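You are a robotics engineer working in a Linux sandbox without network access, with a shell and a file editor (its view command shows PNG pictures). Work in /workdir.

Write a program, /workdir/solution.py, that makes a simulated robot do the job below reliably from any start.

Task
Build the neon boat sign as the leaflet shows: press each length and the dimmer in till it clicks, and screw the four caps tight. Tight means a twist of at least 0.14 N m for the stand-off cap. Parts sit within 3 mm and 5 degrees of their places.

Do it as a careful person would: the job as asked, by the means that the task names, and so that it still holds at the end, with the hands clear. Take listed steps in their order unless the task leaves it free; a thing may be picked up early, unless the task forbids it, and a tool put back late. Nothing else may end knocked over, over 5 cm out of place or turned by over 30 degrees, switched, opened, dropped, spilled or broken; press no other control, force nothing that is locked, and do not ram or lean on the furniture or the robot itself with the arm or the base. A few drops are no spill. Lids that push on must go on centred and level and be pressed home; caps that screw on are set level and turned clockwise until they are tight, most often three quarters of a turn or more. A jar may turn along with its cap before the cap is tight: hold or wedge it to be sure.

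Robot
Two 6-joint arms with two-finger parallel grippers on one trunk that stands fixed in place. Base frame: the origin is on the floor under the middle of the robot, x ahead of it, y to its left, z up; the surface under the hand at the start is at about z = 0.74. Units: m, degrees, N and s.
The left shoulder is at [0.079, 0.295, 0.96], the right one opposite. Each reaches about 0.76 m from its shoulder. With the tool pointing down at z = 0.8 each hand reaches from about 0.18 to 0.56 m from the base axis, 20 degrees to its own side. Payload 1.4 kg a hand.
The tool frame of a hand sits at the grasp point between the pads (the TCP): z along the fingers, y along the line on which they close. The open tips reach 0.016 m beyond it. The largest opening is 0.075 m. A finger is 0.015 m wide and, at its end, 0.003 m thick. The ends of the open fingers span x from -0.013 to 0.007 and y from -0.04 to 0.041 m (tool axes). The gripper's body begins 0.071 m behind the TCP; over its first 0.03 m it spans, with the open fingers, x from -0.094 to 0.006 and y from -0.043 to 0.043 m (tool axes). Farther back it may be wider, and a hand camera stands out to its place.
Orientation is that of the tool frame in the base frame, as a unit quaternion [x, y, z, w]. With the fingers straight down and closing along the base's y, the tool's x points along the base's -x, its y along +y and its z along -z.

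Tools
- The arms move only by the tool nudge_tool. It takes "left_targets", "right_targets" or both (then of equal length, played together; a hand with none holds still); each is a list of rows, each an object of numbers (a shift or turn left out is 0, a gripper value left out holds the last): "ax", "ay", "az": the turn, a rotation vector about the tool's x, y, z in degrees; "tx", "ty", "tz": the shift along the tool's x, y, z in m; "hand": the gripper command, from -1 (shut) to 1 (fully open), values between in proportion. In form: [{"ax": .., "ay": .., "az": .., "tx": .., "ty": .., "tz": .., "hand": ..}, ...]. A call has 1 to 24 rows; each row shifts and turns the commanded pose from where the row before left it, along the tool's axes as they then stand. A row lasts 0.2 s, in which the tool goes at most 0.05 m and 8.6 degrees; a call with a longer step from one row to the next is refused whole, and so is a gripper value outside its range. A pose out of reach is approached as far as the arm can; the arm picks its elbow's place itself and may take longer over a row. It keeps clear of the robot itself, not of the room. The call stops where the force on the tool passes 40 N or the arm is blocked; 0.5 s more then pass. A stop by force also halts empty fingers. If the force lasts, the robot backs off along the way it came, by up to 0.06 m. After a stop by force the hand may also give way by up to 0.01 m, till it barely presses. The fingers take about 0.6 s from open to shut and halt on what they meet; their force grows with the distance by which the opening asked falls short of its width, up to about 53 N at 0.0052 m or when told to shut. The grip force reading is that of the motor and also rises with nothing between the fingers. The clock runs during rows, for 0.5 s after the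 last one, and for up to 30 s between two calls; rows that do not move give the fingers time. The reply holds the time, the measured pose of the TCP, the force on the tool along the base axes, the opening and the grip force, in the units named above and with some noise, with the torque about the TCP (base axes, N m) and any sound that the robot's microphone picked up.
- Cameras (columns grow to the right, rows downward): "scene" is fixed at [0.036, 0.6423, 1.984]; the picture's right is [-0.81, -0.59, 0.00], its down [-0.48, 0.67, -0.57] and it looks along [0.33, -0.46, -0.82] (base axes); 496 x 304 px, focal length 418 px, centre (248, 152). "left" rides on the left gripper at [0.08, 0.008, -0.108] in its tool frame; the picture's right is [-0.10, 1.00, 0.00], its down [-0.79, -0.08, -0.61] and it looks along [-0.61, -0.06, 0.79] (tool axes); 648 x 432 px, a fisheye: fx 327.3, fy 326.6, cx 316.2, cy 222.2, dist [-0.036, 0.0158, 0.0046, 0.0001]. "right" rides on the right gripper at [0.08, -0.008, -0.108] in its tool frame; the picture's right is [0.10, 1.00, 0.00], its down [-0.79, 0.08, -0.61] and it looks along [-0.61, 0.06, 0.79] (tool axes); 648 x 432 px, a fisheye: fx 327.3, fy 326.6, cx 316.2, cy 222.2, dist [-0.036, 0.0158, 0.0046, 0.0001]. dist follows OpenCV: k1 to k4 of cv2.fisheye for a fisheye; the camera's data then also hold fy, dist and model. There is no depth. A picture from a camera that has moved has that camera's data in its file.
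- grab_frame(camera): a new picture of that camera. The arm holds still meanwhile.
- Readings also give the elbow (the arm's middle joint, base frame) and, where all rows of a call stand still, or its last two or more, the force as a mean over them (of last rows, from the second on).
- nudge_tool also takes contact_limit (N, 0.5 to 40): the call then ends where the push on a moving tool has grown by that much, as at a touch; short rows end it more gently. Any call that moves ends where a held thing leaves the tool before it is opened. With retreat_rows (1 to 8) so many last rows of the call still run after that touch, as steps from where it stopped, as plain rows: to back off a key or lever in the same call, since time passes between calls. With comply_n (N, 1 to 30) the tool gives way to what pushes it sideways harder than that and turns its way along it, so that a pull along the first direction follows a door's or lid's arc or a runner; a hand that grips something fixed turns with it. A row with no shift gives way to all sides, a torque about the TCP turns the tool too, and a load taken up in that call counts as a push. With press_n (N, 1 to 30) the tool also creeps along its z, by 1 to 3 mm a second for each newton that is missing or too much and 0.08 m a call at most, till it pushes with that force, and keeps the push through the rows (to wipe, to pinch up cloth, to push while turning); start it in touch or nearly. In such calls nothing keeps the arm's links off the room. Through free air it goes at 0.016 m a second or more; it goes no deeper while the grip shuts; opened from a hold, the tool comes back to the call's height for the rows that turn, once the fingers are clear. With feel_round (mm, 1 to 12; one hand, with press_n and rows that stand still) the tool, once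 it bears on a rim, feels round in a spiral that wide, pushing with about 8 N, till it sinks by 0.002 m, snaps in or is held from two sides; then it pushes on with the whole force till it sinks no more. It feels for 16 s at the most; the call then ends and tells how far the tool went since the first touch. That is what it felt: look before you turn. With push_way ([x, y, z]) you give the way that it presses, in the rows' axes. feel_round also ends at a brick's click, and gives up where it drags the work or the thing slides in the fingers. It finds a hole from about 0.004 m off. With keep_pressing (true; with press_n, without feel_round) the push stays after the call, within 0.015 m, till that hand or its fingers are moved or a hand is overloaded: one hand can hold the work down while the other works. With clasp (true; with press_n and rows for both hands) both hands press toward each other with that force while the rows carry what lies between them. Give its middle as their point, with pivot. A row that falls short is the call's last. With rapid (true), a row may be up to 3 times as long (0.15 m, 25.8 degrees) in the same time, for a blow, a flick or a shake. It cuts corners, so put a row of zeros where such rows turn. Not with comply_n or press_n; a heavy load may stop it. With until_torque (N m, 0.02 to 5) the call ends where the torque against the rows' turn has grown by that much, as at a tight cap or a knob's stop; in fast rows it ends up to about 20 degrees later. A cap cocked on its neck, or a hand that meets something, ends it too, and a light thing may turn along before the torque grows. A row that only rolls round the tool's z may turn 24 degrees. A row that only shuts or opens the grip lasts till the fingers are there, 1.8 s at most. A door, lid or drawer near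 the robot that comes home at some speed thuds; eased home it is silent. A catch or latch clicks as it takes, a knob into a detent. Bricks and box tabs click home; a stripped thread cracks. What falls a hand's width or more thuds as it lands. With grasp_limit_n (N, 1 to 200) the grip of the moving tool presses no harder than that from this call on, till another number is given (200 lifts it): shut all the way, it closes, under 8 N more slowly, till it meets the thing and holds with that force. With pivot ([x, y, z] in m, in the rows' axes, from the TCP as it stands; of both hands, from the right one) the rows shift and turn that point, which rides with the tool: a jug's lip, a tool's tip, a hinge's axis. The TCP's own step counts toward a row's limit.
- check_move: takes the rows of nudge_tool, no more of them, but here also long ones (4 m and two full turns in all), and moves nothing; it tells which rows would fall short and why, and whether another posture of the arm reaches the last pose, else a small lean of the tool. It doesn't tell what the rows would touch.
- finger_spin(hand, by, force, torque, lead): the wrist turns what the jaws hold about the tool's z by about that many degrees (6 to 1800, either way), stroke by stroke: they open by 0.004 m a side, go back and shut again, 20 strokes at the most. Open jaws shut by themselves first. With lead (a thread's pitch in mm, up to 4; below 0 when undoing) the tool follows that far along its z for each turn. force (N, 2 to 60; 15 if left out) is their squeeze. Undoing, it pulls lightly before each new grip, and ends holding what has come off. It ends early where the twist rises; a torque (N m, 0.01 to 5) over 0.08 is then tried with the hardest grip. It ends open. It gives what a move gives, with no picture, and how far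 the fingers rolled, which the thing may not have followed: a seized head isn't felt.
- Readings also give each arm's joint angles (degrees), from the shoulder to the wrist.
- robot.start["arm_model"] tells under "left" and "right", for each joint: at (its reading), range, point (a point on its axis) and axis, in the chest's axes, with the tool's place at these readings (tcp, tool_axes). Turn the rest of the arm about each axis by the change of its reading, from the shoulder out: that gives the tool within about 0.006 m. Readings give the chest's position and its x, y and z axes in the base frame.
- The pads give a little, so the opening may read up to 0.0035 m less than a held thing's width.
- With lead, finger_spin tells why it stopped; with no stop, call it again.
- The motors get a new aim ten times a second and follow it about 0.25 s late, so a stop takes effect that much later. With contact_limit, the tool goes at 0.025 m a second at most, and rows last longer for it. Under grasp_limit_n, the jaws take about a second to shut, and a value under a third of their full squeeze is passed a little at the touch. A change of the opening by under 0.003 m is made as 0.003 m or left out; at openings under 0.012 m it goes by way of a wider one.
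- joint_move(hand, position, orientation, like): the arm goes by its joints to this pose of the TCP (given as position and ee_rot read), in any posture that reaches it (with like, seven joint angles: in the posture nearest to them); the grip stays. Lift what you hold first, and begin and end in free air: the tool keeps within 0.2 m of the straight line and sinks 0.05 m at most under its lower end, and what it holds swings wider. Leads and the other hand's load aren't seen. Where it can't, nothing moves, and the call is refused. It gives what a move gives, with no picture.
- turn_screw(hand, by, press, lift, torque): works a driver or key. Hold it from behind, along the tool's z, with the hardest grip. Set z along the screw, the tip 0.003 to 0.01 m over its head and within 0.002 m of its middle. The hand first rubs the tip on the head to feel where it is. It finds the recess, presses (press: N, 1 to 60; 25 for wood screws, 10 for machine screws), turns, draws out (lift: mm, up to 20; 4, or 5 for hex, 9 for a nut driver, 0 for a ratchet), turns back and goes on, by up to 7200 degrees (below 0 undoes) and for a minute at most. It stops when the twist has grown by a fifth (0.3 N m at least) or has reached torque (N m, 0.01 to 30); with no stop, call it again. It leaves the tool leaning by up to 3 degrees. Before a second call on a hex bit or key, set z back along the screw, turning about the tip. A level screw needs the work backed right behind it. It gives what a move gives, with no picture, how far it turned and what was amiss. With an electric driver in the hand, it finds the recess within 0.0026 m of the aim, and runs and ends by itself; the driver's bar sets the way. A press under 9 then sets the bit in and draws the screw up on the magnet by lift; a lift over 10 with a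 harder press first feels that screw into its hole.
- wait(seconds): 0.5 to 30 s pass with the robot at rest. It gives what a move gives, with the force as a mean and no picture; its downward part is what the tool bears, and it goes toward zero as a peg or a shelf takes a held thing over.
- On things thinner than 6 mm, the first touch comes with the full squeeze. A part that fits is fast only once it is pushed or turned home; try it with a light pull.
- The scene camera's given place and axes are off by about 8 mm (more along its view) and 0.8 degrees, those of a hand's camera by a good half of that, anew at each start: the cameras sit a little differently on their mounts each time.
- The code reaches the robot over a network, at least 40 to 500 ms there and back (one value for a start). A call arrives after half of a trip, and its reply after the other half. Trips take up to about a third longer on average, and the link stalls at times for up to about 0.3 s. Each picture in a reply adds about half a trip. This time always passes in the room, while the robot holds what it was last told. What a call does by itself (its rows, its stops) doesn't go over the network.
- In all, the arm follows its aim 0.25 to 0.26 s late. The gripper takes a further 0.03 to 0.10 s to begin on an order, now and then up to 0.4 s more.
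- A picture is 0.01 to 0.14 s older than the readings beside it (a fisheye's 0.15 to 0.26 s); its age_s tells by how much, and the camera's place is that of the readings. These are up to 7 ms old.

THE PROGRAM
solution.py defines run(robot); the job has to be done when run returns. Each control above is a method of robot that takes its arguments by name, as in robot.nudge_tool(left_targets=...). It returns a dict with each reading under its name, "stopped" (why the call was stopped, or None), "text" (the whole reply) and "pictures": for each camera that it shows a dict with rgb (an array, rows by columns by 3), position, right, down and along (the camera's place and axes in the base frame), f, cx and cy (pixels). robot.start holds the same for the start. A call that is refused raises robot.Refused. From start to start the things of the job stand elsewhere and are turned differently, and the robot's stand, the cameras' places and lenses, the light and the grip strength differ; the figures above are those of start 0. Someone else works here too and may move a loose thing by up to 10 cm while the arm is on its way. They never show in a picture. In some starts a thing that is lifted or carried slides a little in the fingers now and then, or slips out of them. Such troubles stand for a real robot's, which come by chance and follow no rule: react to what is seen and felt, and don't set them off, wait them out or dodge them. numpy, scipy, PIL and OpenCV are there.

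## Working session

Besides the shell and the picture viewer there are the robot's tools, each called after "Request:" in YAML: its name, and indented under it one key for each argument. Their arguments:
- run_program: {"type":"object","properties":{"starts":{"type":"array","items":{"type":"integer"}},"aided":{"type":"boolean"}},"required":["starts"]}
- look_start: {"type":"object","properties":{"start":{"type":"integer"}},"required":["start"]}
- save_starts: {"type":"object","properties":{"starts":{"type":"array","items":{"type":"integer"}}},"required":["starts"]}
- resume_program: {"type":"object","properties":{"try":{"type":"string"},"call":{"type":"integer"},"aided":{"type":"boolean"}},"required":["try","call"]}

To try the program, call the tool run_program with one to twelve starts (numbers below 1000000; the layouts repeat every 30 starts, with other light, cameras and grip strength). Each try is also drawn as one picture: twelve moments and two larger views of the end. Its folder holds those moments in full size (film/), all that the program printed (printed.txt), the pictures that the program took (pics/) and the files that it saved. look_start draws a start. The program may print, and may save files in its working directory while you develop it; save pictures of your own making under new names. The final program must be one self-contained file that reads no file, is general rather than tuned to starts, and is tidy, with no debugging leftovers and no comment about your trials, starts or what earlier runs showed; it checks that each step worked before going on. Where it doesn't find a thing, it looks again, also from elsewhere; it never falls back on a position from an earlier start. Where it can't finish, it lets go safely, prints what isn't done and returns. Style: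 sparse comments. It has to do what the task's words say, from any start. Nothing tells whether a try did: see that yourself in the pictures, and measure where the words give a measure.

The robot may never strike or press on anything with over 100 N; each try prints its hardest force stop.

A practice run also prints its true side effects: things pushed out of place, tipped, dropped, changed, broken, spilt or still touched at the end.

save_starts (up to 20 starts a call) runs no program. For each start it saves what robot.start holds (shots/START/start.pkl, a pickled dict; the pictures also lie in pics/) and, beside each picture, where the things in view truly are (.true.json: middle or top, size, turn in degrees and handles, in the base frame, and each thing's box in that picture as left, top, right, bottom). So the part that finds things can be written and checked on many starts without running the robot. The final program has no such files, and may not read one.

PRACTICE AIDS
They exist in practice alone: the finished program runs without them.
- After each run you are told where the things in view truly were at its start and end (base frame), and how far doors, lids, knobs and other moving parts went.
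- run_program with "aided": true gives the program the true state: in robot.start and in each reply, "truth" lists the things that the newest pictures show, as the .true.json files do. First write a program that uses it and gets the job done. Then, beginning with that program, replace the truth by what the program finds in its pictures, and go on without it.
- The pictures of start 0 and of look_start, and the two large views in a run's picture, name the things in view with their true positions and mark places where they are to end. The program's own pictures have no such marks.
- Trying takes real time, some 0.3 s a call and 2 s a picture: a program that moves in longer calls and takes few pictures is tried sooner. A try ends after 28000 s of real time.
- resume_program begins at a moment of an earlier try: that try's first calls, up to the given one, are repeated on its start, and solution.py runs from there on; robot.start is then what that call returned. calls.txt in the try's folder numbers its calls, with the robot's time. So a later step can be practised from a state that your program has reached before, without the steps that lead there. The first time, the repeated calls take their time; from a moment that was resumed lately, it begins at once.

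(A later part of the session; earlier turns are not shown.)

```bash
cd /workdir && cat src/80_work.py
```

```text
# ---------------------------------------------------------------- picking and placing

GRIP_FORCE = 45
RAKE_DEPTH = 0.022  # aimed so far below the table, the soft arm bears on it with a few newtons
IN_GRIP = (0.0012, 0.0008, 0.0012, 1.5, 1.5, 2.5)
BETWEEN_LOOKS = (0.0013, 0.0013, 0.0013, 0.2, 0.2, 1.5)
SLID, CAP_SLID = (0.006, 0.004, 0.006, 10, 10, 5), (0.003, 0.003, 0.003, 3, 3, 1)


def way_out(tool):
    """Upward along the plane of the pads."""
    closing = tool[:3, 1]
    return unit(UP - closing * closing[2])


def fingertips(arm):
    return apply(arm.tool, (0, 0, 0.014))


def bear_on(arm, touch):
    """Sets the fingertips on a part with a light push; gives how far below it they are aimed."""
    arm.settle(arm.raised(touch, 0.006), arm.aiming_weights([fingertips(arm)]), 2)
    depth = 0.003 + 0.025 * jacobian(arm.hand, arm.q)[2, 1] ** 2
    arm.sink_to(touch, depth)
    return depth


def fills_grip(arm, span):
    return max(span - 0.011, 0.003) < arm.width < span + 0.004


def least_share(thing):
    """How much of a loose part's outline has to show."""
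    return 0.5 if thing.shape.upright.name == 'cap' else 0.55 if is_raised(thing.pose) else 0.7


class Handler(Cell):
    """Moves loose parts about."""

    def widest_opening(self, arm, tool, least):
        relief = Relief(self.bench)
        room = relief.clearance(arm, tool, least)
        for extra in (0.012, 0.008, 0.004):
            if all(relief.clearance(arm, tool, least + e) >= min(room, 0.001) for e in np.arange(0.002, extra + 0.003, 0.002)):
                return least + extra
        return least

    def confirm(self, thing, picture, fit):
        """Brings a part's pose up to date; if the fit does not show it, the part has to be found anew."""
        log('  spot',picture.number,thing.shape.name,fit.count,'%.2f'%fit.share,'sd %.1f'%(1000*np.sqrt(np.trace(fit.covariance[:2,:2]))),untwist(inv(thing.pose)@fit.pose)*S6) #dbg
        raised = is_raised(thing.pose)
        afloat = is_raised(fit.pose) and self.bench.off_board(apply(fit.pose, thing.shape.line)).min() > 0.015
        if afloat or fit.share < least_share(thing) or np.sqrt(np.trace(fit.covariance[:2, :2])) > (0.01 if raised else 0.0065):
            self.misses.append(thing.pose[:3, 3])
            self.bench.forget(thing)
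            self.bench.note(picture)
            raise Trouble('the %s does not lie where it was seen' % thing.shape.name)
        thing.pose, thing.distance = settled(fit.pose), norm(fit.pose[:3, 3] - picture.camera[:3, 3])

    def find_foot(self, thing, contrary):
        """Looks at a length on its side from beside it, to tell its sharp-edged foot from its rounded top."""
        def rate_eyes(eyes):
            x, y, z = apply(inv(thing.pose), eyes).T
            return ((np.degrees(np.arctan2(abs(y), z)) - 43) / 6) ** 2 + (x / 0.12) ** 2

        picture = self.view_part(self.nearest_arm(thing.pose[:3, 3]), thing, rate_eyes)
        if picture:
            facing = thing.pose @ pose(turn(2, 0 if apply(inv(thing.pose), picture.camera[:3, 3])[1] > 0 else 180))
            _, (_, toward), (_, away) = fit_resting(self.bench.past_board(picture, thing), thing.shape, facing, WIDE)
            log('  FOOT',picture.number,'eye',apply(inv(thing.pose),picture.camera[:3,3])*1000,[round(float(f.misfit*f.visible),1) for f in (toward,away)],contrary) #dbg
            fit = toward if shows_crease(picture, thing.shape, toward.pose) != contrary else away
            fit.share = max(toward.share, away.share)
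            self.confirm(thing, picture, fit)
        thing.foot_known = True

    def overlook(self, arm, thing, tool):
        """Takes a picture of a part from a little behind a pose of the hand, and steep enough to tell distances."""
        tilt, back = grid(np.arange(0, 46, 7.5), (0.05, 0.07, 0.09, 0.12)).T
        tools = tool @ pose(turn(1, tilt)) @ pose(None, np.outer(back, -UP))
        eyes = (tools @ arm.mount)[:, :3, 3]
        slant = angle_between(eyes - tool[:3, 3], UP)
        cost = (strain(arm, tools, 0) / 2 + ((slant - 35).clip(0) / 8) ** 2 + (tilt / 25) ** 2 + ((back - 0.09) / 0.02) ** 2
                + HIDDEN * self.bench.hidden(eyes, thing))
        cost[clearances(Relief(self.bench), arm, tools, WIDE_OPEN, np.isfinite(cost)) < 0.015] = np.inf
        log('  overlook slant %.0f tilt %.0f back %.2f cost %.1f'%(slant[cost.argmin()],tilt[cost.argmin()],back[cost.argmin()],cost.min())) #dbg
        self.travel(arm, [tools[cost.argmin()] if np.isfinite(cost.min()) else shifted(tool, HOVER * UP)], WIDE_OPEN)
        return arm.look()

    def locate(self, thing, picture, leeway=0.012):
        """Gives a part's pose as this picture shows it, and that pose's covariance."""
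        expected = thing.pose
        ways = fit_resting(self.bench.past_board(picture, thing), thing.shape, expected, WIDE)
        log('  ways',[round(float(f.misfit*f.visible),1) for _,f in ways]) #dbg
        shape, fit = likeliest(ways, thing.shape)
        self.confirm(thing, picture, fit)
        if shape is not thing.shape:
            thing.shape, thing.foot_known = shape, False
            raise Trouble('the %s rests on another side than expected' % shape.name)
        fit = next(fit for way, fit in ways if way is shape)
        lies = pose(expected[:3, :3], fit.pose[:3, 3]) if shape.name == 'cap' else fit.pose
        thing.pose = settled(lies)
        if norm(apply(expected, shape.line) - apply(thing.pose, shape.line)).max() > leeway:
            raise Trouble('the %s has moved' % shape.name)
        return lies, fit.covariance

    def approach(self, move):
        """Brings the hand to just over a part, by two pictures; gives the part's pose as this arm sees it."""
        arm, thing, shape = move.arm, move.thing, move.thing.shape
        first = self.overlook(arm, thing, thing.pose @ move.hold)
        lies, covariance = self.locate(thing, first)
        tool = lies @ move.hold
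        opening = move.opening if move.squared is None else self.widest_opening(arm, thing.pose @ move.hold, move.opening)
        way = way_out(tool)
        arm.glide(arm.joints(np.array([shifted(tool, 0.04 * way), arm.near(tool, 0.02 * way)])), opening)
        for reaches in ((8, 5, 3), WIDE):
            second = self.bench.past_board(arm.look(), thing)
            if is_raised(lies):
                fit = fit_shape([first, second], shape, lies, (0.006, 0.006, 0.006, 5, 5, 3), (12, *reaches))
            else:
                fit = fit_shape([second], shape, lies, covariance + variances(BETWEEN_LOOKS), reaches)
            log('  close',fit.count,'%.2f'%fit.share,untwist(inv(lies)@fit.pose)*S6,'open',opening,'z %.1f'%(1000*(fit.pose[2,3]-TABLE_Z))) #dbg
            if fit.share > 0.75 * least_share(thing) and norm(fit.pose[:3, 3] - lies[:3, 3]) < 0.015:
                return fit.pose
        raise Trouble('the %s has moved' % shape.name)

    def roll_over(self, move):
        """Sets one fingertip on a length that lies on its side and spreads the fingers, which tips it onto its foot."""
        arm, thing = move.arm, move.thing
        lies = self.approach(move)
        touch = lies @ move.hold
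        bear_on(arm, touch)
        log('  touch miss',apply(inv(lies),arm.tool[:3,3])*1000-move.hold[:3,3]*1000,'F',arm.force) #dbg
        self.bench.remove(thing)
        thing = Thing(thing.shape.upright, thing.pose @ pose(None, (0, 0.0135, 0)))
        self.bench.things.append(thing)
        arm.send(np.linspace(arm.aim, arm.aim + arm.nod(arm.q, 0.005), len(SPREAD))[1:], SPREAD[1:])
        onward = np.degrees(np.linalg.lstsq(jacobian(arm.hand, arm.q), np.r_[0.01 * lies[:3, 1], 0, 0, 0], 0.02)[0])
        for _ in range(3):
            log('  drag miss',apply(inv(lies),arm.tool[:3,3])*1000-move.hold[:3,3]*1000,'tip z %.1f'%(1000*apply(inv(lies) @ arm.tool, fingers(arm.width))[:, 2].min()),'F',arm.force) #dbg
            if apply(inv(lies) @ arm.tool, fingers(arm.width))[:, 2].min() > 0.007:  # the fingertip is still on top
                arm.send(np.linspace(arm.aim, arm.aim + onward, 3)[1:])
            else: break #dbg
        arm.glide(arm.joints(np.array([shifted(touch, height * UP) for height in (0.015, HOVER)])))
        self.locate(thing, self.overlook(arm, thing, shifted(touch, lies[:3, 1] * 0.012)), np.inf)
        log('  ROLLED') #dbg

    def rake_in(self, move):
        """Sets the shut fingertips down beyond a part, and draws it toward the arm."""
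        arm, thing = move.arm, move.thing
        picture = self.view_from_above(arm, thing)
        if picture:
            self.locate(thing, picture)
        start, end = thing.pose @ move.hold, thing.pose @ move.spot
        self.travel(arm, [arm.raised(start, height) for height in (HOVER + 0.01, 0.025)], 0)
        arm.sink_to(start, RAKE_DEPTH)
        log('  rake miss',arm.miss(start)*S6,'F',arm.force,true_of(self.robot,thing.shape.name)) #dbg
        arm.look() #dbg
        self.bench.forget(thing)
        thing.pose = shifted(thing.pose, 0.6 * (end - start)[:3, 3])
        self.last_seen = thing.pose[:3, 3]
        pressed = arm.joints(blend(start, end, 14)) + arm.nod(arm.q, RAKE_DEPTH)
        arm.glide(np.r_[pressed, arm.joints(np.array([shifted(end, height * UP) for height in (0, 0.02, HOVER)]))])
        picture = self.view_from_above(arm, thing)
        if picture:
            self.bench.note(picture)
        log('  RAKED',[(t.shape.name,t.pose[:3,3]) for t in self.bench.things if t.shape.upright is thing.shape.upright],true_of(self.robot,thing.shape.name)) #dbg

    def close_on(self, arm, shape, lies, hold, leeway, deep=False):
        """Comes down around a part and grips it; gives how far the hand was off along its pads."""
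        tool = lies @ hold
        arm.ease(tool)
        arm.settle(tool, tries=3)
        if deep:
            arm.sink_to(tool, 0.005)
        log('  grip miss',arm.miss(tool)*S6) #dbg
        miss = arm.miss(tool)[:3]
        if max(abs(miss @ tool[:3, 1]), 1.4 * -miss[2], norm(miss) / 2) > leeway:
            raise Trouble('the fingers do not get round the %s' % shape.name)
        along_pads = untwist(inv(tool) @ arm.tool) * (1, 0, 1, 0, 1, 0)
        arm.grip(0, grasp_limit_n=GRIP_FORCE)
        if not fills_grip(arm, shape.span(hold)):
            raise Trouble('the fingers have missed the %s' % shape.name)
        return twist(along_pads)

    def take(self, move):
        arm, thing = move.arm, move.thing
        raised = is_raised(thing.pose)
        deep = move.kind != 'seat' and not raised and angle_between(move.hold[:3, 2], -UP) > 30  # heights are less sure then
        off = self.close_on(arm, thing.shape, self.approach(move), move.hold, 0.009 if raised else 0.006, deep)
        self.lift(arm, thing, move.squared @ off)

    def lift(self, arm, thing, grasp):
        self.bench.remove(thing)
        self.held, self.grasp, self.first_grasp = thing, grasp, grasp
        arm.glide(arm.joints(np.array([shifted(arm.tool, HOVER * UP)])))
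        self.check_hold(arm, arm.look())

    @property
    def span(self):
        return self.held.shape.span(self.grasp)

    def check_hold(self, arm, picture):
        """Finds how the part sits in the fingers; gives its pose and its shape as squashed by them."""
        def attempt(scale, spreads, reaches):
            shape = held.squashed(self.grasp, scale)
            return fit_shape([picture], shape, arm.tool @ inv(self.first_grasp), spreads, reaches,
                             apply(self.grasp, (0, 0, 0.012)), arm.tool @ inv(self.grasp)), shape

        def doubt(attempted):
            return 4 * attempted[0].misfit * attempted[0].visible + attempted[0].surprise

        held = self.held.shape
        if not fills_grip(arm, self.span):
            raise Trouble('the %s has slipped out' % held.name)
        squash = (arm.width + 0.0008) / self.span
        scales = (1,) if held.name == 'cap' else (1, 0.96, 0.92) if squash > 0.85 else squash + np.array([0, -0.04, 0.04])
        wide = CAP_SLID if held.name == 'cap' else SLID
        SHOTS[-1].update(held=held.name,grasp=self.grasp,first=self.first_grasp,side=held is not held.upright) #dbg
        best = min((attempt(s, IN_GRIP, r) for s in scales for r in ((4, 3, 3), (10, 6, 4, 3, 3))), key=doubt)
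        slid = min((attempt(s, wide, (18, 14, 10, 6, 4, 3, 3)) for s in scales), key=doubt)
        log('  hold',picture.number,'w %.1f'%(arm.width*1000),best[0].count,'%.2f %.2f'%(best[0].share,slid[0].share),'doubt %.0f %.0f'%(doubt(best),doubt(slid)),untwist(self.first_grasp@inv(arm.tool)@best[0].pose)*S6) #dbg
        better = slid[0].share > max(best[0].share + 0.08, 0.65 * (held.name == 'cap')) or best[0].surprise > 40
        if better and doubt(slid) < doubt(best) - 40:
            log('  SLID',untwist(self.first_grasp@inv(arm.tool)@slid[0].pose)*S6) #dbg
            best, self.first_grasp = slid, inv(slid[0].pose) @ arm.tool
        self.grasp = inv(best[0].pose) @ arm.tool
        return best[0].pose, best[1]

    def back_out(self, arm):
        tool, way = arm.tool, way_out(arm.tool)
        arm.ease(shifted(tool, 0.008 * way))
        arm.glide(arm.joints(np.array([shifted(tool, 0.016 * way), shifted(tool, 0.016 * way + 0.026 * UP)])))

    def let_go(self, arm, opening):
        self.held = None
        arm.grip(opening)
        self.back_out(arm)

    def lower(self, arm, spot, tip=0):
        shape = self.held.shape
        tool = spot @ set_down(shape, self.grasp, tip)
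        self.travel(arm, [shifted(tool, HOVER * UP), arm.near(tool, 0.016 * UP)])
        self.check_hold(arm, arm.look())
        tool = spot @ set_down(shape, self.grasp, tip)
        arm.ease(shifted(tool, -0.006 * UP))
        log('  put miss',arm.miss(tool)*S6,'F',arm.force) #dbg
        if arm.miss(tool)[2] < -0.008:
            raise Trouble('something is in the way of the %s' % shape.name)

    def note_set_down(self, shape, lies):
        thing, self.held = self.held, None
        thing.shape, thing.pose, thing.distance, thing.foot_known = shape, flat_pose(*lies[:2, 3], TABLE_Z, yaw_of(lies)), 0.6, False
        self.bench.things.append(thing)

    def put(self, arm, spot):
        self.lower(arm, spot)
        opening = self.span + 0.012
        self.note_set_down(self.held.shape, arm.tool @ inv(self.grasp))
        self.let_go(arm, opening)

    def set_aside(self, arm):
        """Puts what the hand holds on a free spot of the table."""
        shape = self.held.shape
        spots, crowded = self.bench.free_spots(shape)
        tools = spots @ set_down(shape, self.grasp)
        cost = crowded + strain(arm, tools) + 3 * norm(tools[:, :3, 3] - arm.tool[:3, 3]) + self.random.random(len(tools)) / 2
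        best = np.argsort(cost)[:min(np.isfinite(cost).sum(), 300)]
        best = best[Relief(self.bench).clearance(arm, shifted(tools[best], 0.004 * UP), self.span + 0.012) > 0]
        if not len(best):
            raise Trouble('there is no room for the %s' % shape.name)
        self.put(arm, spots[best[0]])


# ---------------------------------------------------------------- fitting parts to the board

PRESSES = (23, 32, 38)  # N
ENTRY = 0.007  # how far over its seat a part meets the clips' lead-ins
ON_TOP = 0.008  # and how far over it the part rests on the clips
NUDGES = (0, -0.0017, 0.0017, -0.0032, 0.0032)
AMISS, OFF_STUD = 0.0035, 0.009  # a part lies amiss so far from its place; a cap that has been turned, only so far from its stud


def key_points(place):
    """Where a part has to go in: at its ends and its clips."""
    return np.r_[place.shape.line[[0, -1]], np.c_[place.clips, np.zeros(len(place.clips))]]


def line_of_sight(arm, board):
    """The way from the camera to the fingertips, in the board's axes, for each metre over the ground."""
    ray = (fingertips(arm) - apply(arm.tool, arm.mount[:3, 3])) @ board[:3, :3]
    return ray / norm(ray[:2])


class Fitter(Handler):
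    def sight(self, arm, board, picture=None, just_seen=False):
        """Finds the held part and the board in one picture; gives the board's pose as this arm sees it."""
        picture = picture or arm.look()
        held = [self.check_hold(arm, picture)] if self.held else []
        SHOTS[-1].update(board=board,states=[p.state for p in self.bench.places]) #dbg
        for reaches, least in (((8, 5, 3, 3), 0.45), ((*WIDE, 3), 0.52)):
            fit = fit_board(picture, self.bench.places, board, (0.004, 0.004, 0.003, 1, 1, 1), reaches, held)
            log('  board',picture.number,fit.count,'%.2f'%fit.share,untwist(inv(board)@fit.pose)*S6,'sd',np.sqrt(np.diag(fit.covariance))[:3]*1000) #dbg
            if fit.share > least:
                return fit.pose
        if just_seen and picture.camera[2, 3] < BOARD_Z + 0.06:  # from so low it shows little
            return board
        self.board_in_doubt = True
        raise Trouble('the board is not where it was')

    def come_over(self, arm, tool, above, opening=None):
        """Goes to a pose above one on the board, and notes if the board has shifted."""
        board = self.bench.board
        self.travel(arm, [shifted(board @ tool, HOVER * UP), above], opening)
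        seen = self.sight(arm, board)
        if norm((seen @ tool - board @ tool)[:2, 3]) > 0.003:
            log('  BOARD SHIFTED') #dbg
            self.calibration.move_board(seen)
        return seen

    def hover(self, arm, seat):
        """The pose from which the shoulder lowers the held part into the lead-ins, just clear of the clips."""
        entry = shifted(seat @ self.grasp, ENTRY * UP)
        lowest = apply(arm.raised(entry, 0.01) @ inv(self.grasp), self.held.shape.points)[:, 2].min()
        return arm.raised(entry, 0.01 + seat[2, 3] - SEAT_HEIGHT + CLIP_HEIGHT + 0.005 - lowest)

    def line_up(self, arm, place, board, seat):
        weights = arm.aiming_weights(apply(arm.tool @ inv(self.grasp), key_points(place)))
        arm.settle(self.hover(arm, board @ seat), weights, 2.5, 2)
        board = self.sight(arm, board, just_seen=True)
        arm.settle(self.hover(arm, board @ seat), weights, 1.5, 5)
        log('  hover miss',arm.miss(self.hover(arm, board@seat))*S6,'worst %.1f'%abs(weights@arm.miss(self.hover(arm, board@seat))).max()) #dbg
        return board

    def gauge(self, arm, place, board, seat):
        """Looks how far the held part's ends and clip points are from their places; gives the board's pose too."""
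        points = key_points(place)
        if self.clicked:
            return board, 0 * points
        board = self.sight(arm, board, just_seen=True)
        off = apply(inv(board) @ arm.tool @ inv(self.grasp), points) - apply(seat, points)
        log('  off',off.T.ravel()*1000,'F',arm.force,true_of(self.robot,place.shape.name)) #dbg
        return board, off

    def press(self, arm, middle):
        """Presses a gripped part harder and harder till the click, at last leaning over beyond its middle."""
        beyond, most = middle + 0.8 * (middle - fingertips(arm)) * (1, 1, 0), arm.steady_force(middle) - 0.2
        pushes = [(middle, min(force, most)) for before, force in zip((0, *PRESSES), PRESSES) if before + 2 < most]
        self.push_till_click(arm, pushes + [(beyond, min(PRESSES[-1], most - 1))] * int(norm(beyond - middle) > 0.004))

    def push_till_click(self, arm, pushes):
        with contextlib.suppress(Trouble):
            for point, force in pushes:
                if not self.clicked:
                    arm.push(point, force)

    def note_click(self, place):
        clicked = self.clicked
        self.listen_anew()
        if clicked and place.shape.name != 'cap':
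            place.state = 'seated'

    def bring(self, arm, place):
        """Carries the held part over its place; gives the board's pose, and the part's pose on the board."""
        cost, seat, short = (a[0] for a in rate_seats(self.bench, Relief(self.bench), arm, place, self.grasp[None]))
        if not np.isfinite(cost):
            raise Trouble('the %s cannot be seated from this grip' % place.shape.name)
        above, seat = arm.raised(shifted(seat @ self.grasp, ENTRY * UP), 0.016), inv(self.bench.board) @ seat
        self.listen_anew()
        return self.come_over(arm, seat @ self.grasp, above), seat, short

    def leave(self, arm, place, board):
        place.state, place.turned = 'loose', 0
        self.let_go(arm, self.widest_opening(arm, self.bench.board @ inv(board) @ arm.tool, self.span + 0.006))
        self.note_click(place)
        log('  end',self.robot.time) #dbg

    def seat(self, arm, places):
        """Lowers the held part into the first place that it fits, and presses it in."""
        place, nudges = places[0], [0, *NUDGES]
        board, seat, short = self.bring(arm, place)
        for attempt, nudge in enumerate(nudges):
            ray = line_of_sight(arm, board)
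            aimed = shifted(seat, nudge * ray * (1, 1, 0))
            board = self.line_up(arm, place, board, aimed)
            if place.shape.name == 'wave' and arm.width < 0.009 and len(places) > 1:  # it fills the grip only over its own place
                log('  WRONG TWIN') #dbg
                self.held.misfits.append(place)
                return self.seat(arm, places[1:])
            arm.sink_to(board @ seat @ self.grasp, -0.003)
            board, off = self.gauge(arm, place, board, seat)
            if not self.clicked and off[:, 2].mean() < max(0.007, short + 0.0025):
                self.press(arm, apply(board @ seat, place.shape.centre))
                log('  PRESSED',place.shape.name,self.clicked,'short %.1f'%(short*1000)) #dbg
                board, off = self.gauge(arm, place, board, seat)
            if off[:, 2].max() < 0.006:
                return self.leave(arm, place, board)
            if attempt == 0:  # heights and distances along the line of sight err together
                nudges[1] = np.clip((off[:, 2].mean() - ON_TOP) / ray[2], -0.003, 0.003)
            arm.sink_to(self.hover(arm, board @ aimed), 0)
        raise Trouble('the %s does not go into its place' % place.shape.name)

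    def lies_in_place(self, place):
        """Looks at a part that is not yet fast. One that lies amiss, or resists every press, is to be taken out again."""
        shape, seat = place.shape, self.bench.board @ place.seat
        arm = self.nearest_arm(seat[:3, 3])
        picture = self.view_from_above(arm, Thing(shape, seat))
        if not picture:
            return True
        seat = self.sight(arm, self.bench.board, picture) @ place.seat
        fits = [fit_shape([picture], shape, shifted(seat, 0.003 * UP), (0.005, 0.005, 0.003, 8, 8, 6), r) for r in (WIDE[2:], WIDE)]
        fit = min(fits, key=lambda fit: fit.misfit)
        points = key_points(place) + (shape.name == 'cap') * shape.height * UP  # the tilt of a round top is unsure
        off = apply(inv(seat) @ fit.pose, points) - points
        log('  LIES',picture.number,shape.name,fit.count,'%.2f'%fit.share,off.T.ravel()*1000,true_of(self.robot,shape.name)) #dbg
        resists = shape.name != 'cap' and place.tries == (4 if off[:, 2].mean() > 0.003 else 6)
        if fit.share < 0.5 and place.tries > 2:
            place.state, self.dropped[shape] = 'empty', seat[:3, 3]
        elif fit.share >= 0.5 and (norm(off[:, :2]).max() > (OFF_STUD if place.turned else AMISS) or resists):
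            place.state = 'empty'
            self.bench.things.append(Thing(shape, fit.pose, 0.2))
        return place.state != 'empty'

    def press_again(self, move, place):
        """Presses a part that lies loose between its clips: with the fingertips on its top, or with a new grip."""
        arm, tool = move.arm, place.seat @ move.hold
        log('TOP',place.shape.name,arm.hand,move.kind,move.opening,move.hold[:3,3]*1000,'cost %.1f'%move.cost,'tilt %.0f'%angle_between(tool[:3,2],-UP),'t',self.robot.time,'call',self.robot.count) #dbg
        board = self.come_over(arm, tool, arm.near(self.bench.board @ tool, 0.02 * UP), move.opening)
        if move.kind == 'poke':
            arm.settle(arm.raised(shifted(board @ tool, 0.002 * UP), 0.008), arm.aiming_weights([fingertips(arm)]), 2)
            arm.sink_to(board @ tool, 0.002)
            log('  touch',(apply(inv(board),arm.tool[:3,3])-tool[:3,3])*1000,'F',arm.force) #dbg
            forces = min(PRESSES[0], arm.steady_force(fingertips(arm)) - 0.2), PRESSES[-1] + 2 * min(place.tries - 1, 3)
            self.push_till_click(arm, [(fingertips(arm), force) for force in forces])
        else:
            arm.settle(arm.near(board @ tool, 0.02 * UP), tries=2)
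            self.close_on(arm, place.shape, shifted(board @ place.seat, MM * UP), move.hold, 0.006)
            self.press(arm, apply(board @ place.seat, place.shape.centre))
            arm.grip(move.opening)
        log('  PRESSED',place.shape.name,self.clicked) #dbg
        self.back_out(arm)
        self.note_click(place)
        if place.state != 'seated':
            raise Trouble('the %s does not click' % place.shape.name)
```

```bash
cd /workdir && cat src/85_caps.py src/90_job.py
```

```text
# ---------------------------------------------------------------- screwing the caps tight

CAP_OPENING = 0.034
CAP_LIFT = 0.02  # takes the fingers over the cap and its neighbours
CAP_GRIP = 34  # so light that the fingers slip before a thread suffers
TIGHT = 0.17  # N m
STROKE_STEP = 7.5
CAUGHT_TURN, LEAST_TURN, USUAL_TURN, MOST_TURN = 400, 900, 1040, 1700  # degrees; the last three are what it takes to get a cap tight
CAP_NUDGES = np.array([(0, 4), (-0.5, 0), (-0.5, 0), (-1.7, 0), (0.7, 0), (-0.5, 1), (-0.5, -1), (-2.9, 0), (1.9, 0),
                       (-1.7, -1.2), (0.7, 1.2), (-1.7, 1.2), (0.7, -1.2)]) * MM  # along and across the line of sight
ABOUT_CAP = np.diag(1 / np.r_[0.003, 0.003, 0.0025, np.radians([2, 2, 6])])
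SWING = np.linspace(48, -38, 9)  # pitches through which the hand swings back around a cap
SWINGS = pose(turn(1, -SWING) @ DOWN, 0.012 * UP) @ pose(None, (-0.0005, 0, -0.008))


def heading_and_pitch(tool):
    return np.degrees(np.arctan2((-tool[0, 1], -tool[2, 0]), (tool[1, 1], -tool[2, 2])))


def longest_stroke(relief, arm, seat, hold):
    """A cap's poses along the longest clockwise turn that the hand can give it from this grip."""
    caps = seat @ pose(turn(2, -np.arange(0, 720, STROKE_STEP)))
    free = rate(relief, arm, caps @ hold, CAP_OPENING) < 3
    run = max(np.split(np.arange(len(free)), np.flatnonzero(~free)), key=len)[1:]
    return caps[run[max(len(run) - 20, 0) // 2:][:20]]


class CapFitter(Fitter):
    def approach(self, move):
        """Keeps the hand from taking a cap whose thread may have caught, as the board would come along."""
        lies = super().approach(move)
        for place in self.bench.places:
            if place.turned and place.shape is move.thing.shape.upright and norm((self.bench.board @ place.seat - lies)[:2, 3]) < OFF_STUD:
                self.bench.remove(move.thing)
                place.state = 'loose' if place.state == 'empty' else place.state
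                raise Trouble('the cap is on a stud already')
        return lies

    def room_to_swing(self, arm, cap):
        spots, crowded = self.bench.free_spots(cap)
        spots = (spots[:, None] @ pose(turn(2, np.arange(0, 360, 30)))).reshape(-1, 4, 4)
        tools, relief = spots[:, None] @ SWINGS[::2], Relief(self.bench)
        cost = strain(arm, tools).max(1) + np.repeat(crowded, 12) + 2 * norm(spots[:, :3, 3] - arm.tool[:3, 3])
        shadows = apply(tools[:, -1], BODY_POINTS) * (1, 1, 0) + TABLE_Z * UP  # leaning back, the hand all but lies on the table
        cost += 10 * (relief.room_below(relief.coarse, shadows) < -0.005) + self.random.random(len(cost)) / 2
        best = np.argsort(cost)[:min(np.isfinite(cost).sum(), 1200)]
        best = best[relief.clearance(arm, shifted(tools[best], MM * UP), CAP_OPENING + 0.006).min(1) > 0]
        if not len(best):
            raise Trouble('there is no room to turn the cap over')
        log('  swing at',spots[best[0],:2,3],'%.0f'%yaw_of(spots[best[0]]),'cost %.1f'%cost[best[0]]) #dbg
        return spots[best[0]]

    def tip_down(self, arm, spot, pitch, resting):
        """Sets the held cap down with the hand at this pitch, and opens the fingers around it."""
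        heading, held_at = heading_and_pitch(self.grasp)
        self.lower(arm, spot @ pose(turn(2, -heading)), pitch - held_at)
        middle = apply(arm.tool @ inv(self.grasp), self.held.shape.points).mean(0)
        self.note_set_down(resting, flat_pose(*middle, heading_and_pitch(arm.tool)[0]))
        arm.grip(CAP_OPENING)

    def turn_over(self, arm):
        """Lays the held cap on its other face, a quarter turn at a time; between them the open fingers keep it from rolling away."""
        thing, cap = self.held, self.held.shape.upright
        spot, held_at = self.room_to_swing(arm, cap), heading_and_pitch(self.grasp)[1]
        steps = [(held_at, cap.upturned)] * int(held_at > SWING[-1] + 10) + [(SWING[0], cap.on_rim)]
        for pitch, resting in steps if thing.shape is cap.upturned else ():
            self.tip_down(arm, spot, pitch, resting)
            arm.glide(arm.joints(shifted(thing.pose @ SWINGS[SWING < pitch], 0.004 * UP)))
            arm.look() #dbg
            self.lift(arm, thing, SWINGS[-1] @ self.close_on(arm, resting, thing.pose, SWINGS[-1], 0.008))
        self.tip_down(arm, spot, SWING[0] if heading_and_pitch(self.grasp)[1] < SWING.mean() else SWING[-1], cap)
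        self.back_out(arm)

    def set_on_stud(self, arm, place):
        """Feels for the stud's tip with the held cap, then lowers it at one spot after another till it drops over the stud."""
        board, seat, _ = self.bring(arm, place)
        for number, (along, across) in enumerate(CAP_NUDGES):
            ray = line_of_sight(arm, board)
            aimed = shifted(seat, along * ray * (1, 1, 0) + across * np.cross(UP, ray))
            board = self.line_up(arm, place, board, aimed)
            arm.sink_to(board @ seat @ self.grasp, 0.001)
            board, (off, *_) = self.gauge(arm, place, board, seat)
            log('  along %.1f across %.1f z %.1f slope %.2f'%(off[:2]@ray[:2]*1000,off@np.cross(UP,ray)*1000,off[2]*1000,ray[2])) #dbg
            if number and off[2] < STUD.height - 0.0027 and norm(off[:2]) < 0.006:
                return self.leave(arm, place, board)
            farther = np.clip((STUD.height - off[2]) / ray[2], -0.006, 0.006)  # it rests on the stud's tip, which tells its distance
            self.grasp = self.first_grasp = inv(shifted(arm.tool @ inv(self.grasp), farther * board[:3, :3] @ ray)) @ arm.tool
            arm.sink_to(self.hover(arm, board @ aimed), 0)
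        raise Trouble('the cap does not go onto its stud')

    def choose_stroke(self, place):
        """An arm, and its poses on the board for a long stroke; a different one after two tries."""
        relief, board, options = Relief(self.bench), self.bench.board, []
        for arm, (pitch, hold) in itertools.product(self.arms.values(), zip(PITCHES, grasps_for(place.shape).tools[::2])):
            tools = longest_stroke(relief, arm, board @ place.seat, hold) @ hold
            if len(tools) > 3:
                options.append((40 / (len(tools) - 1) + (pitch / 45) ** 2 + strain(arm, tools).max() / 2, arm, inv(board) @ tools))
        if not options:
            raise Trouble('a cap is out of reach')
        _, arm, tools = sorted(options, key=lambda option: option[0])[max(place.tries - 2, 0) % min(len(options), 3)]
        return arm, tools

    def sight_cap(self, arm, place, board):
        """Finds the board and the cap. This view is slanted, so a doubt only calls for the look from above of the next try."""
        picture = arm.look()
        board = self.sight(arm, board, picture)
        if place.tries == 1 and place.turned < CAUGHT_TURN:
            seat = board @ place.seat
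            fit = fit_shape([picture], place.shape, seat, (0.0002, 0.0002, 0.004, 1, 1, 1), (8, 5, 3, 3))
            if fit.share < 0.3 or fit.pose[2, 3] - seat[2, 3] > 0.0035:
                raise Trouble('the cap may not sit on its stud')
        return board

    def grip_cap(self, arm, place, tool):
        """Comes down around a cap that sits on its stud, and grips it."""
        for _ in range(3):
            arm.settle(arm.near(tool, CAP_LIFT * UP), ABOUT_CAP, 0.7, 3)
            above=arm.miss(arm.near(tool, CAP_LIFT * UP)) #dbg
            arm.ease(tool)
            miss=arm.miss(tool) #dbg
            if arm.miss(tool)[2] > -0.008:
                arm.settle(tool, ABOUT_CAP, 1, 2)
            log('  cap miss',above[:3]*1000,miss[:3]*1000,arm.miss(tool)[:3]*1000) #dbg
            if norm(arm.miss(tool)[:3]) < 0.007:
                break
        else:
            raise Trouble('the fingers do not get round the cap')
        arm.grip(0, grasp_limit_n=CAP_GRIP)
        if abs(arm.width - place.shape.width) > 0.003:
            raise Trouble('the fingers have missed the cap')

    def stroke(self, arm, axis, degrees):
        """Turns the gripped cap clockwise; gives how far it went, and whether the twist stopped it."""
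        start, resisted = arm.tool, False
        spins = pose(turn(2, -np.arange(0, degrees + 1, STROKE_STEP)[1:]), -0.003 * UP)
        path = arm.joints(axis @ spins @ inv(axis) @ start)
        try:
            arm.glide(path[np.cumprod(~np.isnan(path[:, 0]), dtype=bool)], until_torque=TIGHT)
        except Trouble as stop:
            resisted = 'torque' in str(stop)
            if not resisted:
                raise
        return -yaw_of(arm.tool @ inv(start)), resisted

    def screw_tight(self, place):
        """Turns a cap stroke by stroke, till it resists the twist again and again."""
        arm, tools = self.choose_stroke(place)
        opening = min(self.widest_opening(arm, self.bench.board @ tool, CAP_OPENING) for tool in tools[::2])
        log('CAP',arm.hand,place.seat[:2,3],'stroke',(len(tools)-1)*STROKE_STEP,'tilt %.0f'%angle_between(tools[0,:3,2],-UP),'open',opening,'t',self.robot.time,'call',self.robot.count) #dbg
        board, stops = self.come_over(arm, tools[0], arm.near(self.bench.board @ tools[0], CAP_LIFT * UP), opening), 0
        while True:
            board = self.sight_cap(arm, place, board)
            hh=cap_height(self,board,place) #dbg
            self.grip_cap(arm, place, board @ tools[0])
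            turned, resisted = self.stroke(arm, board @ place.seat, (len(tools) - 1) * STROKE_STEP)
            log('  stroke',round(turned),resisted,'sum %.0f'%place.turned,hh,'w %.1f'%(arm.width*1000),'M',arm.reply[arm.hand+'_moment'],'board',board[:2,3]*1000,'%.1f'%yaw_of(board),'t',self.robot.time) #dbg
            place.turned += turned
            arm.grip(opening)
            stops = resisted * (1 + stops * (turned < 35))
            if stops >= (2 if place.turned > USUAL_TURN else 4) or place.turned > MOST_TURN:
                break
            done = tools[:max(round(turned / STROKE_STEP), 1)]
            back = np.r_[[shifted(arm.tool, CAP_LIFT * part * UP) for part in (0.5, 1)], shifted(board @ done[:0:-2], CAP_LIFT * UP)]
            back = arm.joints(np.r_[back, [arm.near(board @ tools[0], CAP_LIFT * UP)]])
            arm.glide(back[~np.isnan(back[:, 0])])
        probe(self,arm,board,place,tools,opening) #dbg
        self.back_out(arm)
        self.calibration.move_board(board)
        if not resisted or place.turned < LEAST_TURN * (place.tries < 3):
            place.turned = min(place.turned, LEAST_TURN)
            raise Trouble('the cap does not screw tight')
        place.state = 'seated'
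# ---------------------------------------------------------------- the job

TRIES = 9  # setbacks allowed for each part in a round
ROUNDS = 3  # that a step gets before the next one is begun
MOST_TIME = 4000  # s
MISHAPS = (Trouble, ValueError, IndexError, cv2.error)


class Lost(Trouble):
    """No more of a kind of part can be found or reached."""


class Job(CapFitter):
    def __init__(self, robot):
        super().__init__(robot)
        self.move, self.failed = None, []

    def choices(self, places):
        """Pairs of a loose part and a place for it: parts on the board first, then the most promising, then the closest."""
        def rank(pair):
            thing, place = pair
            misses = sum(norm(at - thing.pose[:3, 3]) < 0.02 for at in self.misses)
            beyond_reach = all(norm(homeward(arm, thing.pose)) > 0.75 for arm in self.arms.values())
            return (misses + 2 * beyond_reach - is_raised(thing.pose) * 1.6 + thing.misfits.count(place) - len(thing.misfits) / 2
                    + norm(thing.pose[:3, 3] - (self.bench.board @ place.seat)[:3, 3]) / 4)

        pairs = [(thing, place) for thing in self.bench.things for place in places if thing.shape.upright is place.shape]
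        return [pair for pair in sorted(pairs, key=rank) if rank(pair) < 2.9]

    def plan(self, places):
        for thing, place in self.choices(places):
            self.last_seen = thing.pose[:3, 3]
            if thing.shape is place.shape.on_side and not thing.foot_known:
                self.find_foot(thing, sum(move.kind == 'roll' for move in self.failed) == 5)
            move = plan_move(self.bench, list(self.arms.values()), thing, place, self.failed)
            if move:
                return move, place
        return None

    def search(self, places):
        """Looks for a part that can be taken: from all sides where one was lost or last seen, then all over the table."""
        shape = places[0].shape
        traces = [point[:2] for point in (self.dropped.get(shape), self.last_seen) if point is not None]
        spots = sorted(grid((0.28, 0.46, 0.64), np.arange(-0.63, 0.64, 0.18)), key=lambda spot: norm(spot - traces[0]))
        for spot, heading in [(spot, h) for spot in traces for h in (0, 60, -60)] + [(spot, h) for h in (0, 50) for spot in spots]:
            picture = self.view(self.nearest_arm(spot), (*spot, TABLE_Z + 0.01), 0.25, (heading, -10, 0))
            if picture:
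                self.bench.note(picture, shape if shape in self.dropped else None)
                log('  search',picture.number,spot,[(t.shape.name,t.pose[:3,3]) for t in self.bench.things if t.shape.upright is places[0].shape],true_of(self.robot,places[0].shape.name)) #dbg
                planned = self.plan(places)
                if planned or any(place.state == 'loose' for place in places):
                    return planned
        raise Lost('no %s can be found within reach' % shape.name)

    def fasten(self, place):
        place.tries += 1
        is_cap = place.shape.name == 'cap'
        if (not is_cap or place.tries > 1 and place.turned < CAUGHT_TURN) and not self.lies_in_place(place):
            raise Trouble('the %s does not lie in its place' % place.shape.name)
        if is_cap:
            return self.screw_tight(place)
        self.move = plan_press(self.bench, self.arms.values(), place, self.failed)
        if not self.move:
            raise Trouble('there is no room to press the %s' % place.shape.name)
        self.press_again(self.move, place)

    def advance(self, places):
        """One move toward filling one of these like places."""
        planned = all(place.state == 'empty' for place in places) and (self.plan(places) or self.search(places))
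        for place in places:
            if place.state == 'loose':
                return self.fasten(place)
        move, place = planned
        self.move = move
        log('MOVE',move.thing.shape.name,move.arm.hand,'cost %.1f'%move.cost,move.kind,None if move.spot is None else move.spot[:2,3],'from',move.thing.pose[:3,3],'to',place.seat[:2,3],'hold',move.hold[:3,3]*1000,'tilt %.0f'%angle_between(move.hold[:3,2],-UP),'t',self.robot.time,'call',self.robot.count) #dbg
        if move.kind == 'roll':
            return self.roll_over(move)
        if move.kind == 'rake':
            self.failed.append(move)  # if it takes another, that had better be a different one
            return self.rake_in(move)
        self.take(move)
        if move.kind == 'carry':
            move.thing.carries += 1
            self.put(move.arm, move.spot)
        elif move.kind == 'flip':
            self.turn_over(move.arm)
        elif place.shape.name == 'cap':
            self.set_on_stud(move.arm, place)
        else:
            self.seat(move.arm, [place] + [p for p in places if p is not place and p not in move.thing.misfits])

    def give_up_hold(self, arm):
        self.dropped[self.held.shape.upright], self.held = (arm.tool @ inv(self.grasp))[:3, 3], None

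    def clear_hand(self, arm):
        if self.held and not fills_grip(arm, self.span):
            self.give_up_hold(arm)
        if Relief(self.bench).clearance(arm, arm.tool, arm.width) < 0.02:
            self.back_out(arm) if self.held else self.let_go(arm, arm.width + 0.008)
        if self.board_in_doubt:
            self.find_board_again(arm)
        if self.held:
            self.set_aside(arm)

    def recover(self):
        """Gets the hand empty and clear after a setback."""
        for _ in range(3):
            with contextlib.suppress(*MISHAPS):
                return self.clear_hand(self.busy)
        if self.held:
            self.give_up_hold(self.busy)
        with contextlib.suppress(*MISHAPS):
            self.let_go(self.busy, self.busy.width + 0.012)

    def fill(self, places):
        """Works at a step of the leaflet till its places are filled, or it has failed too often."""
        self.failed, self.misses, setbacks = [], [], 0
        self.listen_anew()
        for place in places:
            place.tries = 0
        while setbacks < TRIES * len(places) and (unfilled := [p for p in places if p.state != 'seated' and p.tries < TRIES - 1]):
            if max(arm.reply['time_s'] for arm in self.arms.values()) > MOST_TIME:
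                raise Trouble('the time is up')
            self.move = None
            try:
                self.advance(unfilled)
                setbacks += 0.25
            except Lost as lost:
                log('LOST',lost) #dbg
                return
            except MISHAPS as trouble:
                log('TROUBLE',trouble,'' if isinstance(trouble,Trouble) else traceback.format_exc()) #dbg
                print('Setback:', trouble)
                setbacks += 1
                self.failed += [self.move] if self.move else []
                self.recover()

    def inspect(self):
        """Looks over the board; a place that is seen to be bare has to be filled again."""
        places, counts = self.bench.places, 0
        for arm, x in itertools.product(self.arms.values(), (-0.05, 0.05)):
            picture = self.view(arm, self.bench.board[:3, 3] + (x, 0.06 * SIDE[arm.hand], 0), 0.27)
            fit = picture and fit_board(picture, places, self.bench.board, (0.004,) * 3 + (1,) * 3, (8, 5, 3, 3))
            if fit and fit.share > 0.5:
                counts = counts + np.array([coverage(picture, p.shape, fit.pose @ p.seat) for p in places])
        log('INSPECT',np.transpose(counts)) #dbg
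        for place, (shown, coloured) in zip(places, counts + np.zeros((len(places), 2))):
            if place.state != 'empty' and shown > 15 and coloured < 0.15 * shown:
                place.state, self.dropped[place.shape] = 'empty', (self.bench.board @ place.seat)[:3, 3]

    def build(self):
        self.survey()
        steps = [list(step) for _, step in itertools.groupby(self.bench.places, lambda place: place.shape)]
        for step in [step for step in steps[:-1] for _ in range(ROUNDS)] + steps:
            self.fill(step)
        self.inspect()
        for step in steps:
            self.fill(step)


def run(robot):
    job = Job(robot)
    try:
        job.build()
    except MISHAPS as trouble:
        print('Stopped:', trouble)
        job.recover()
    for arm in job.arms.values():
        with contextlib.suppress(*MISHAPS):
            job.park(arm)
    undone = [place.shape.name for place in job.bench.places if place.state != 'seated']
    print('Not done: ' + ', '.join(undone) if undone else 'The sign is built.')
```

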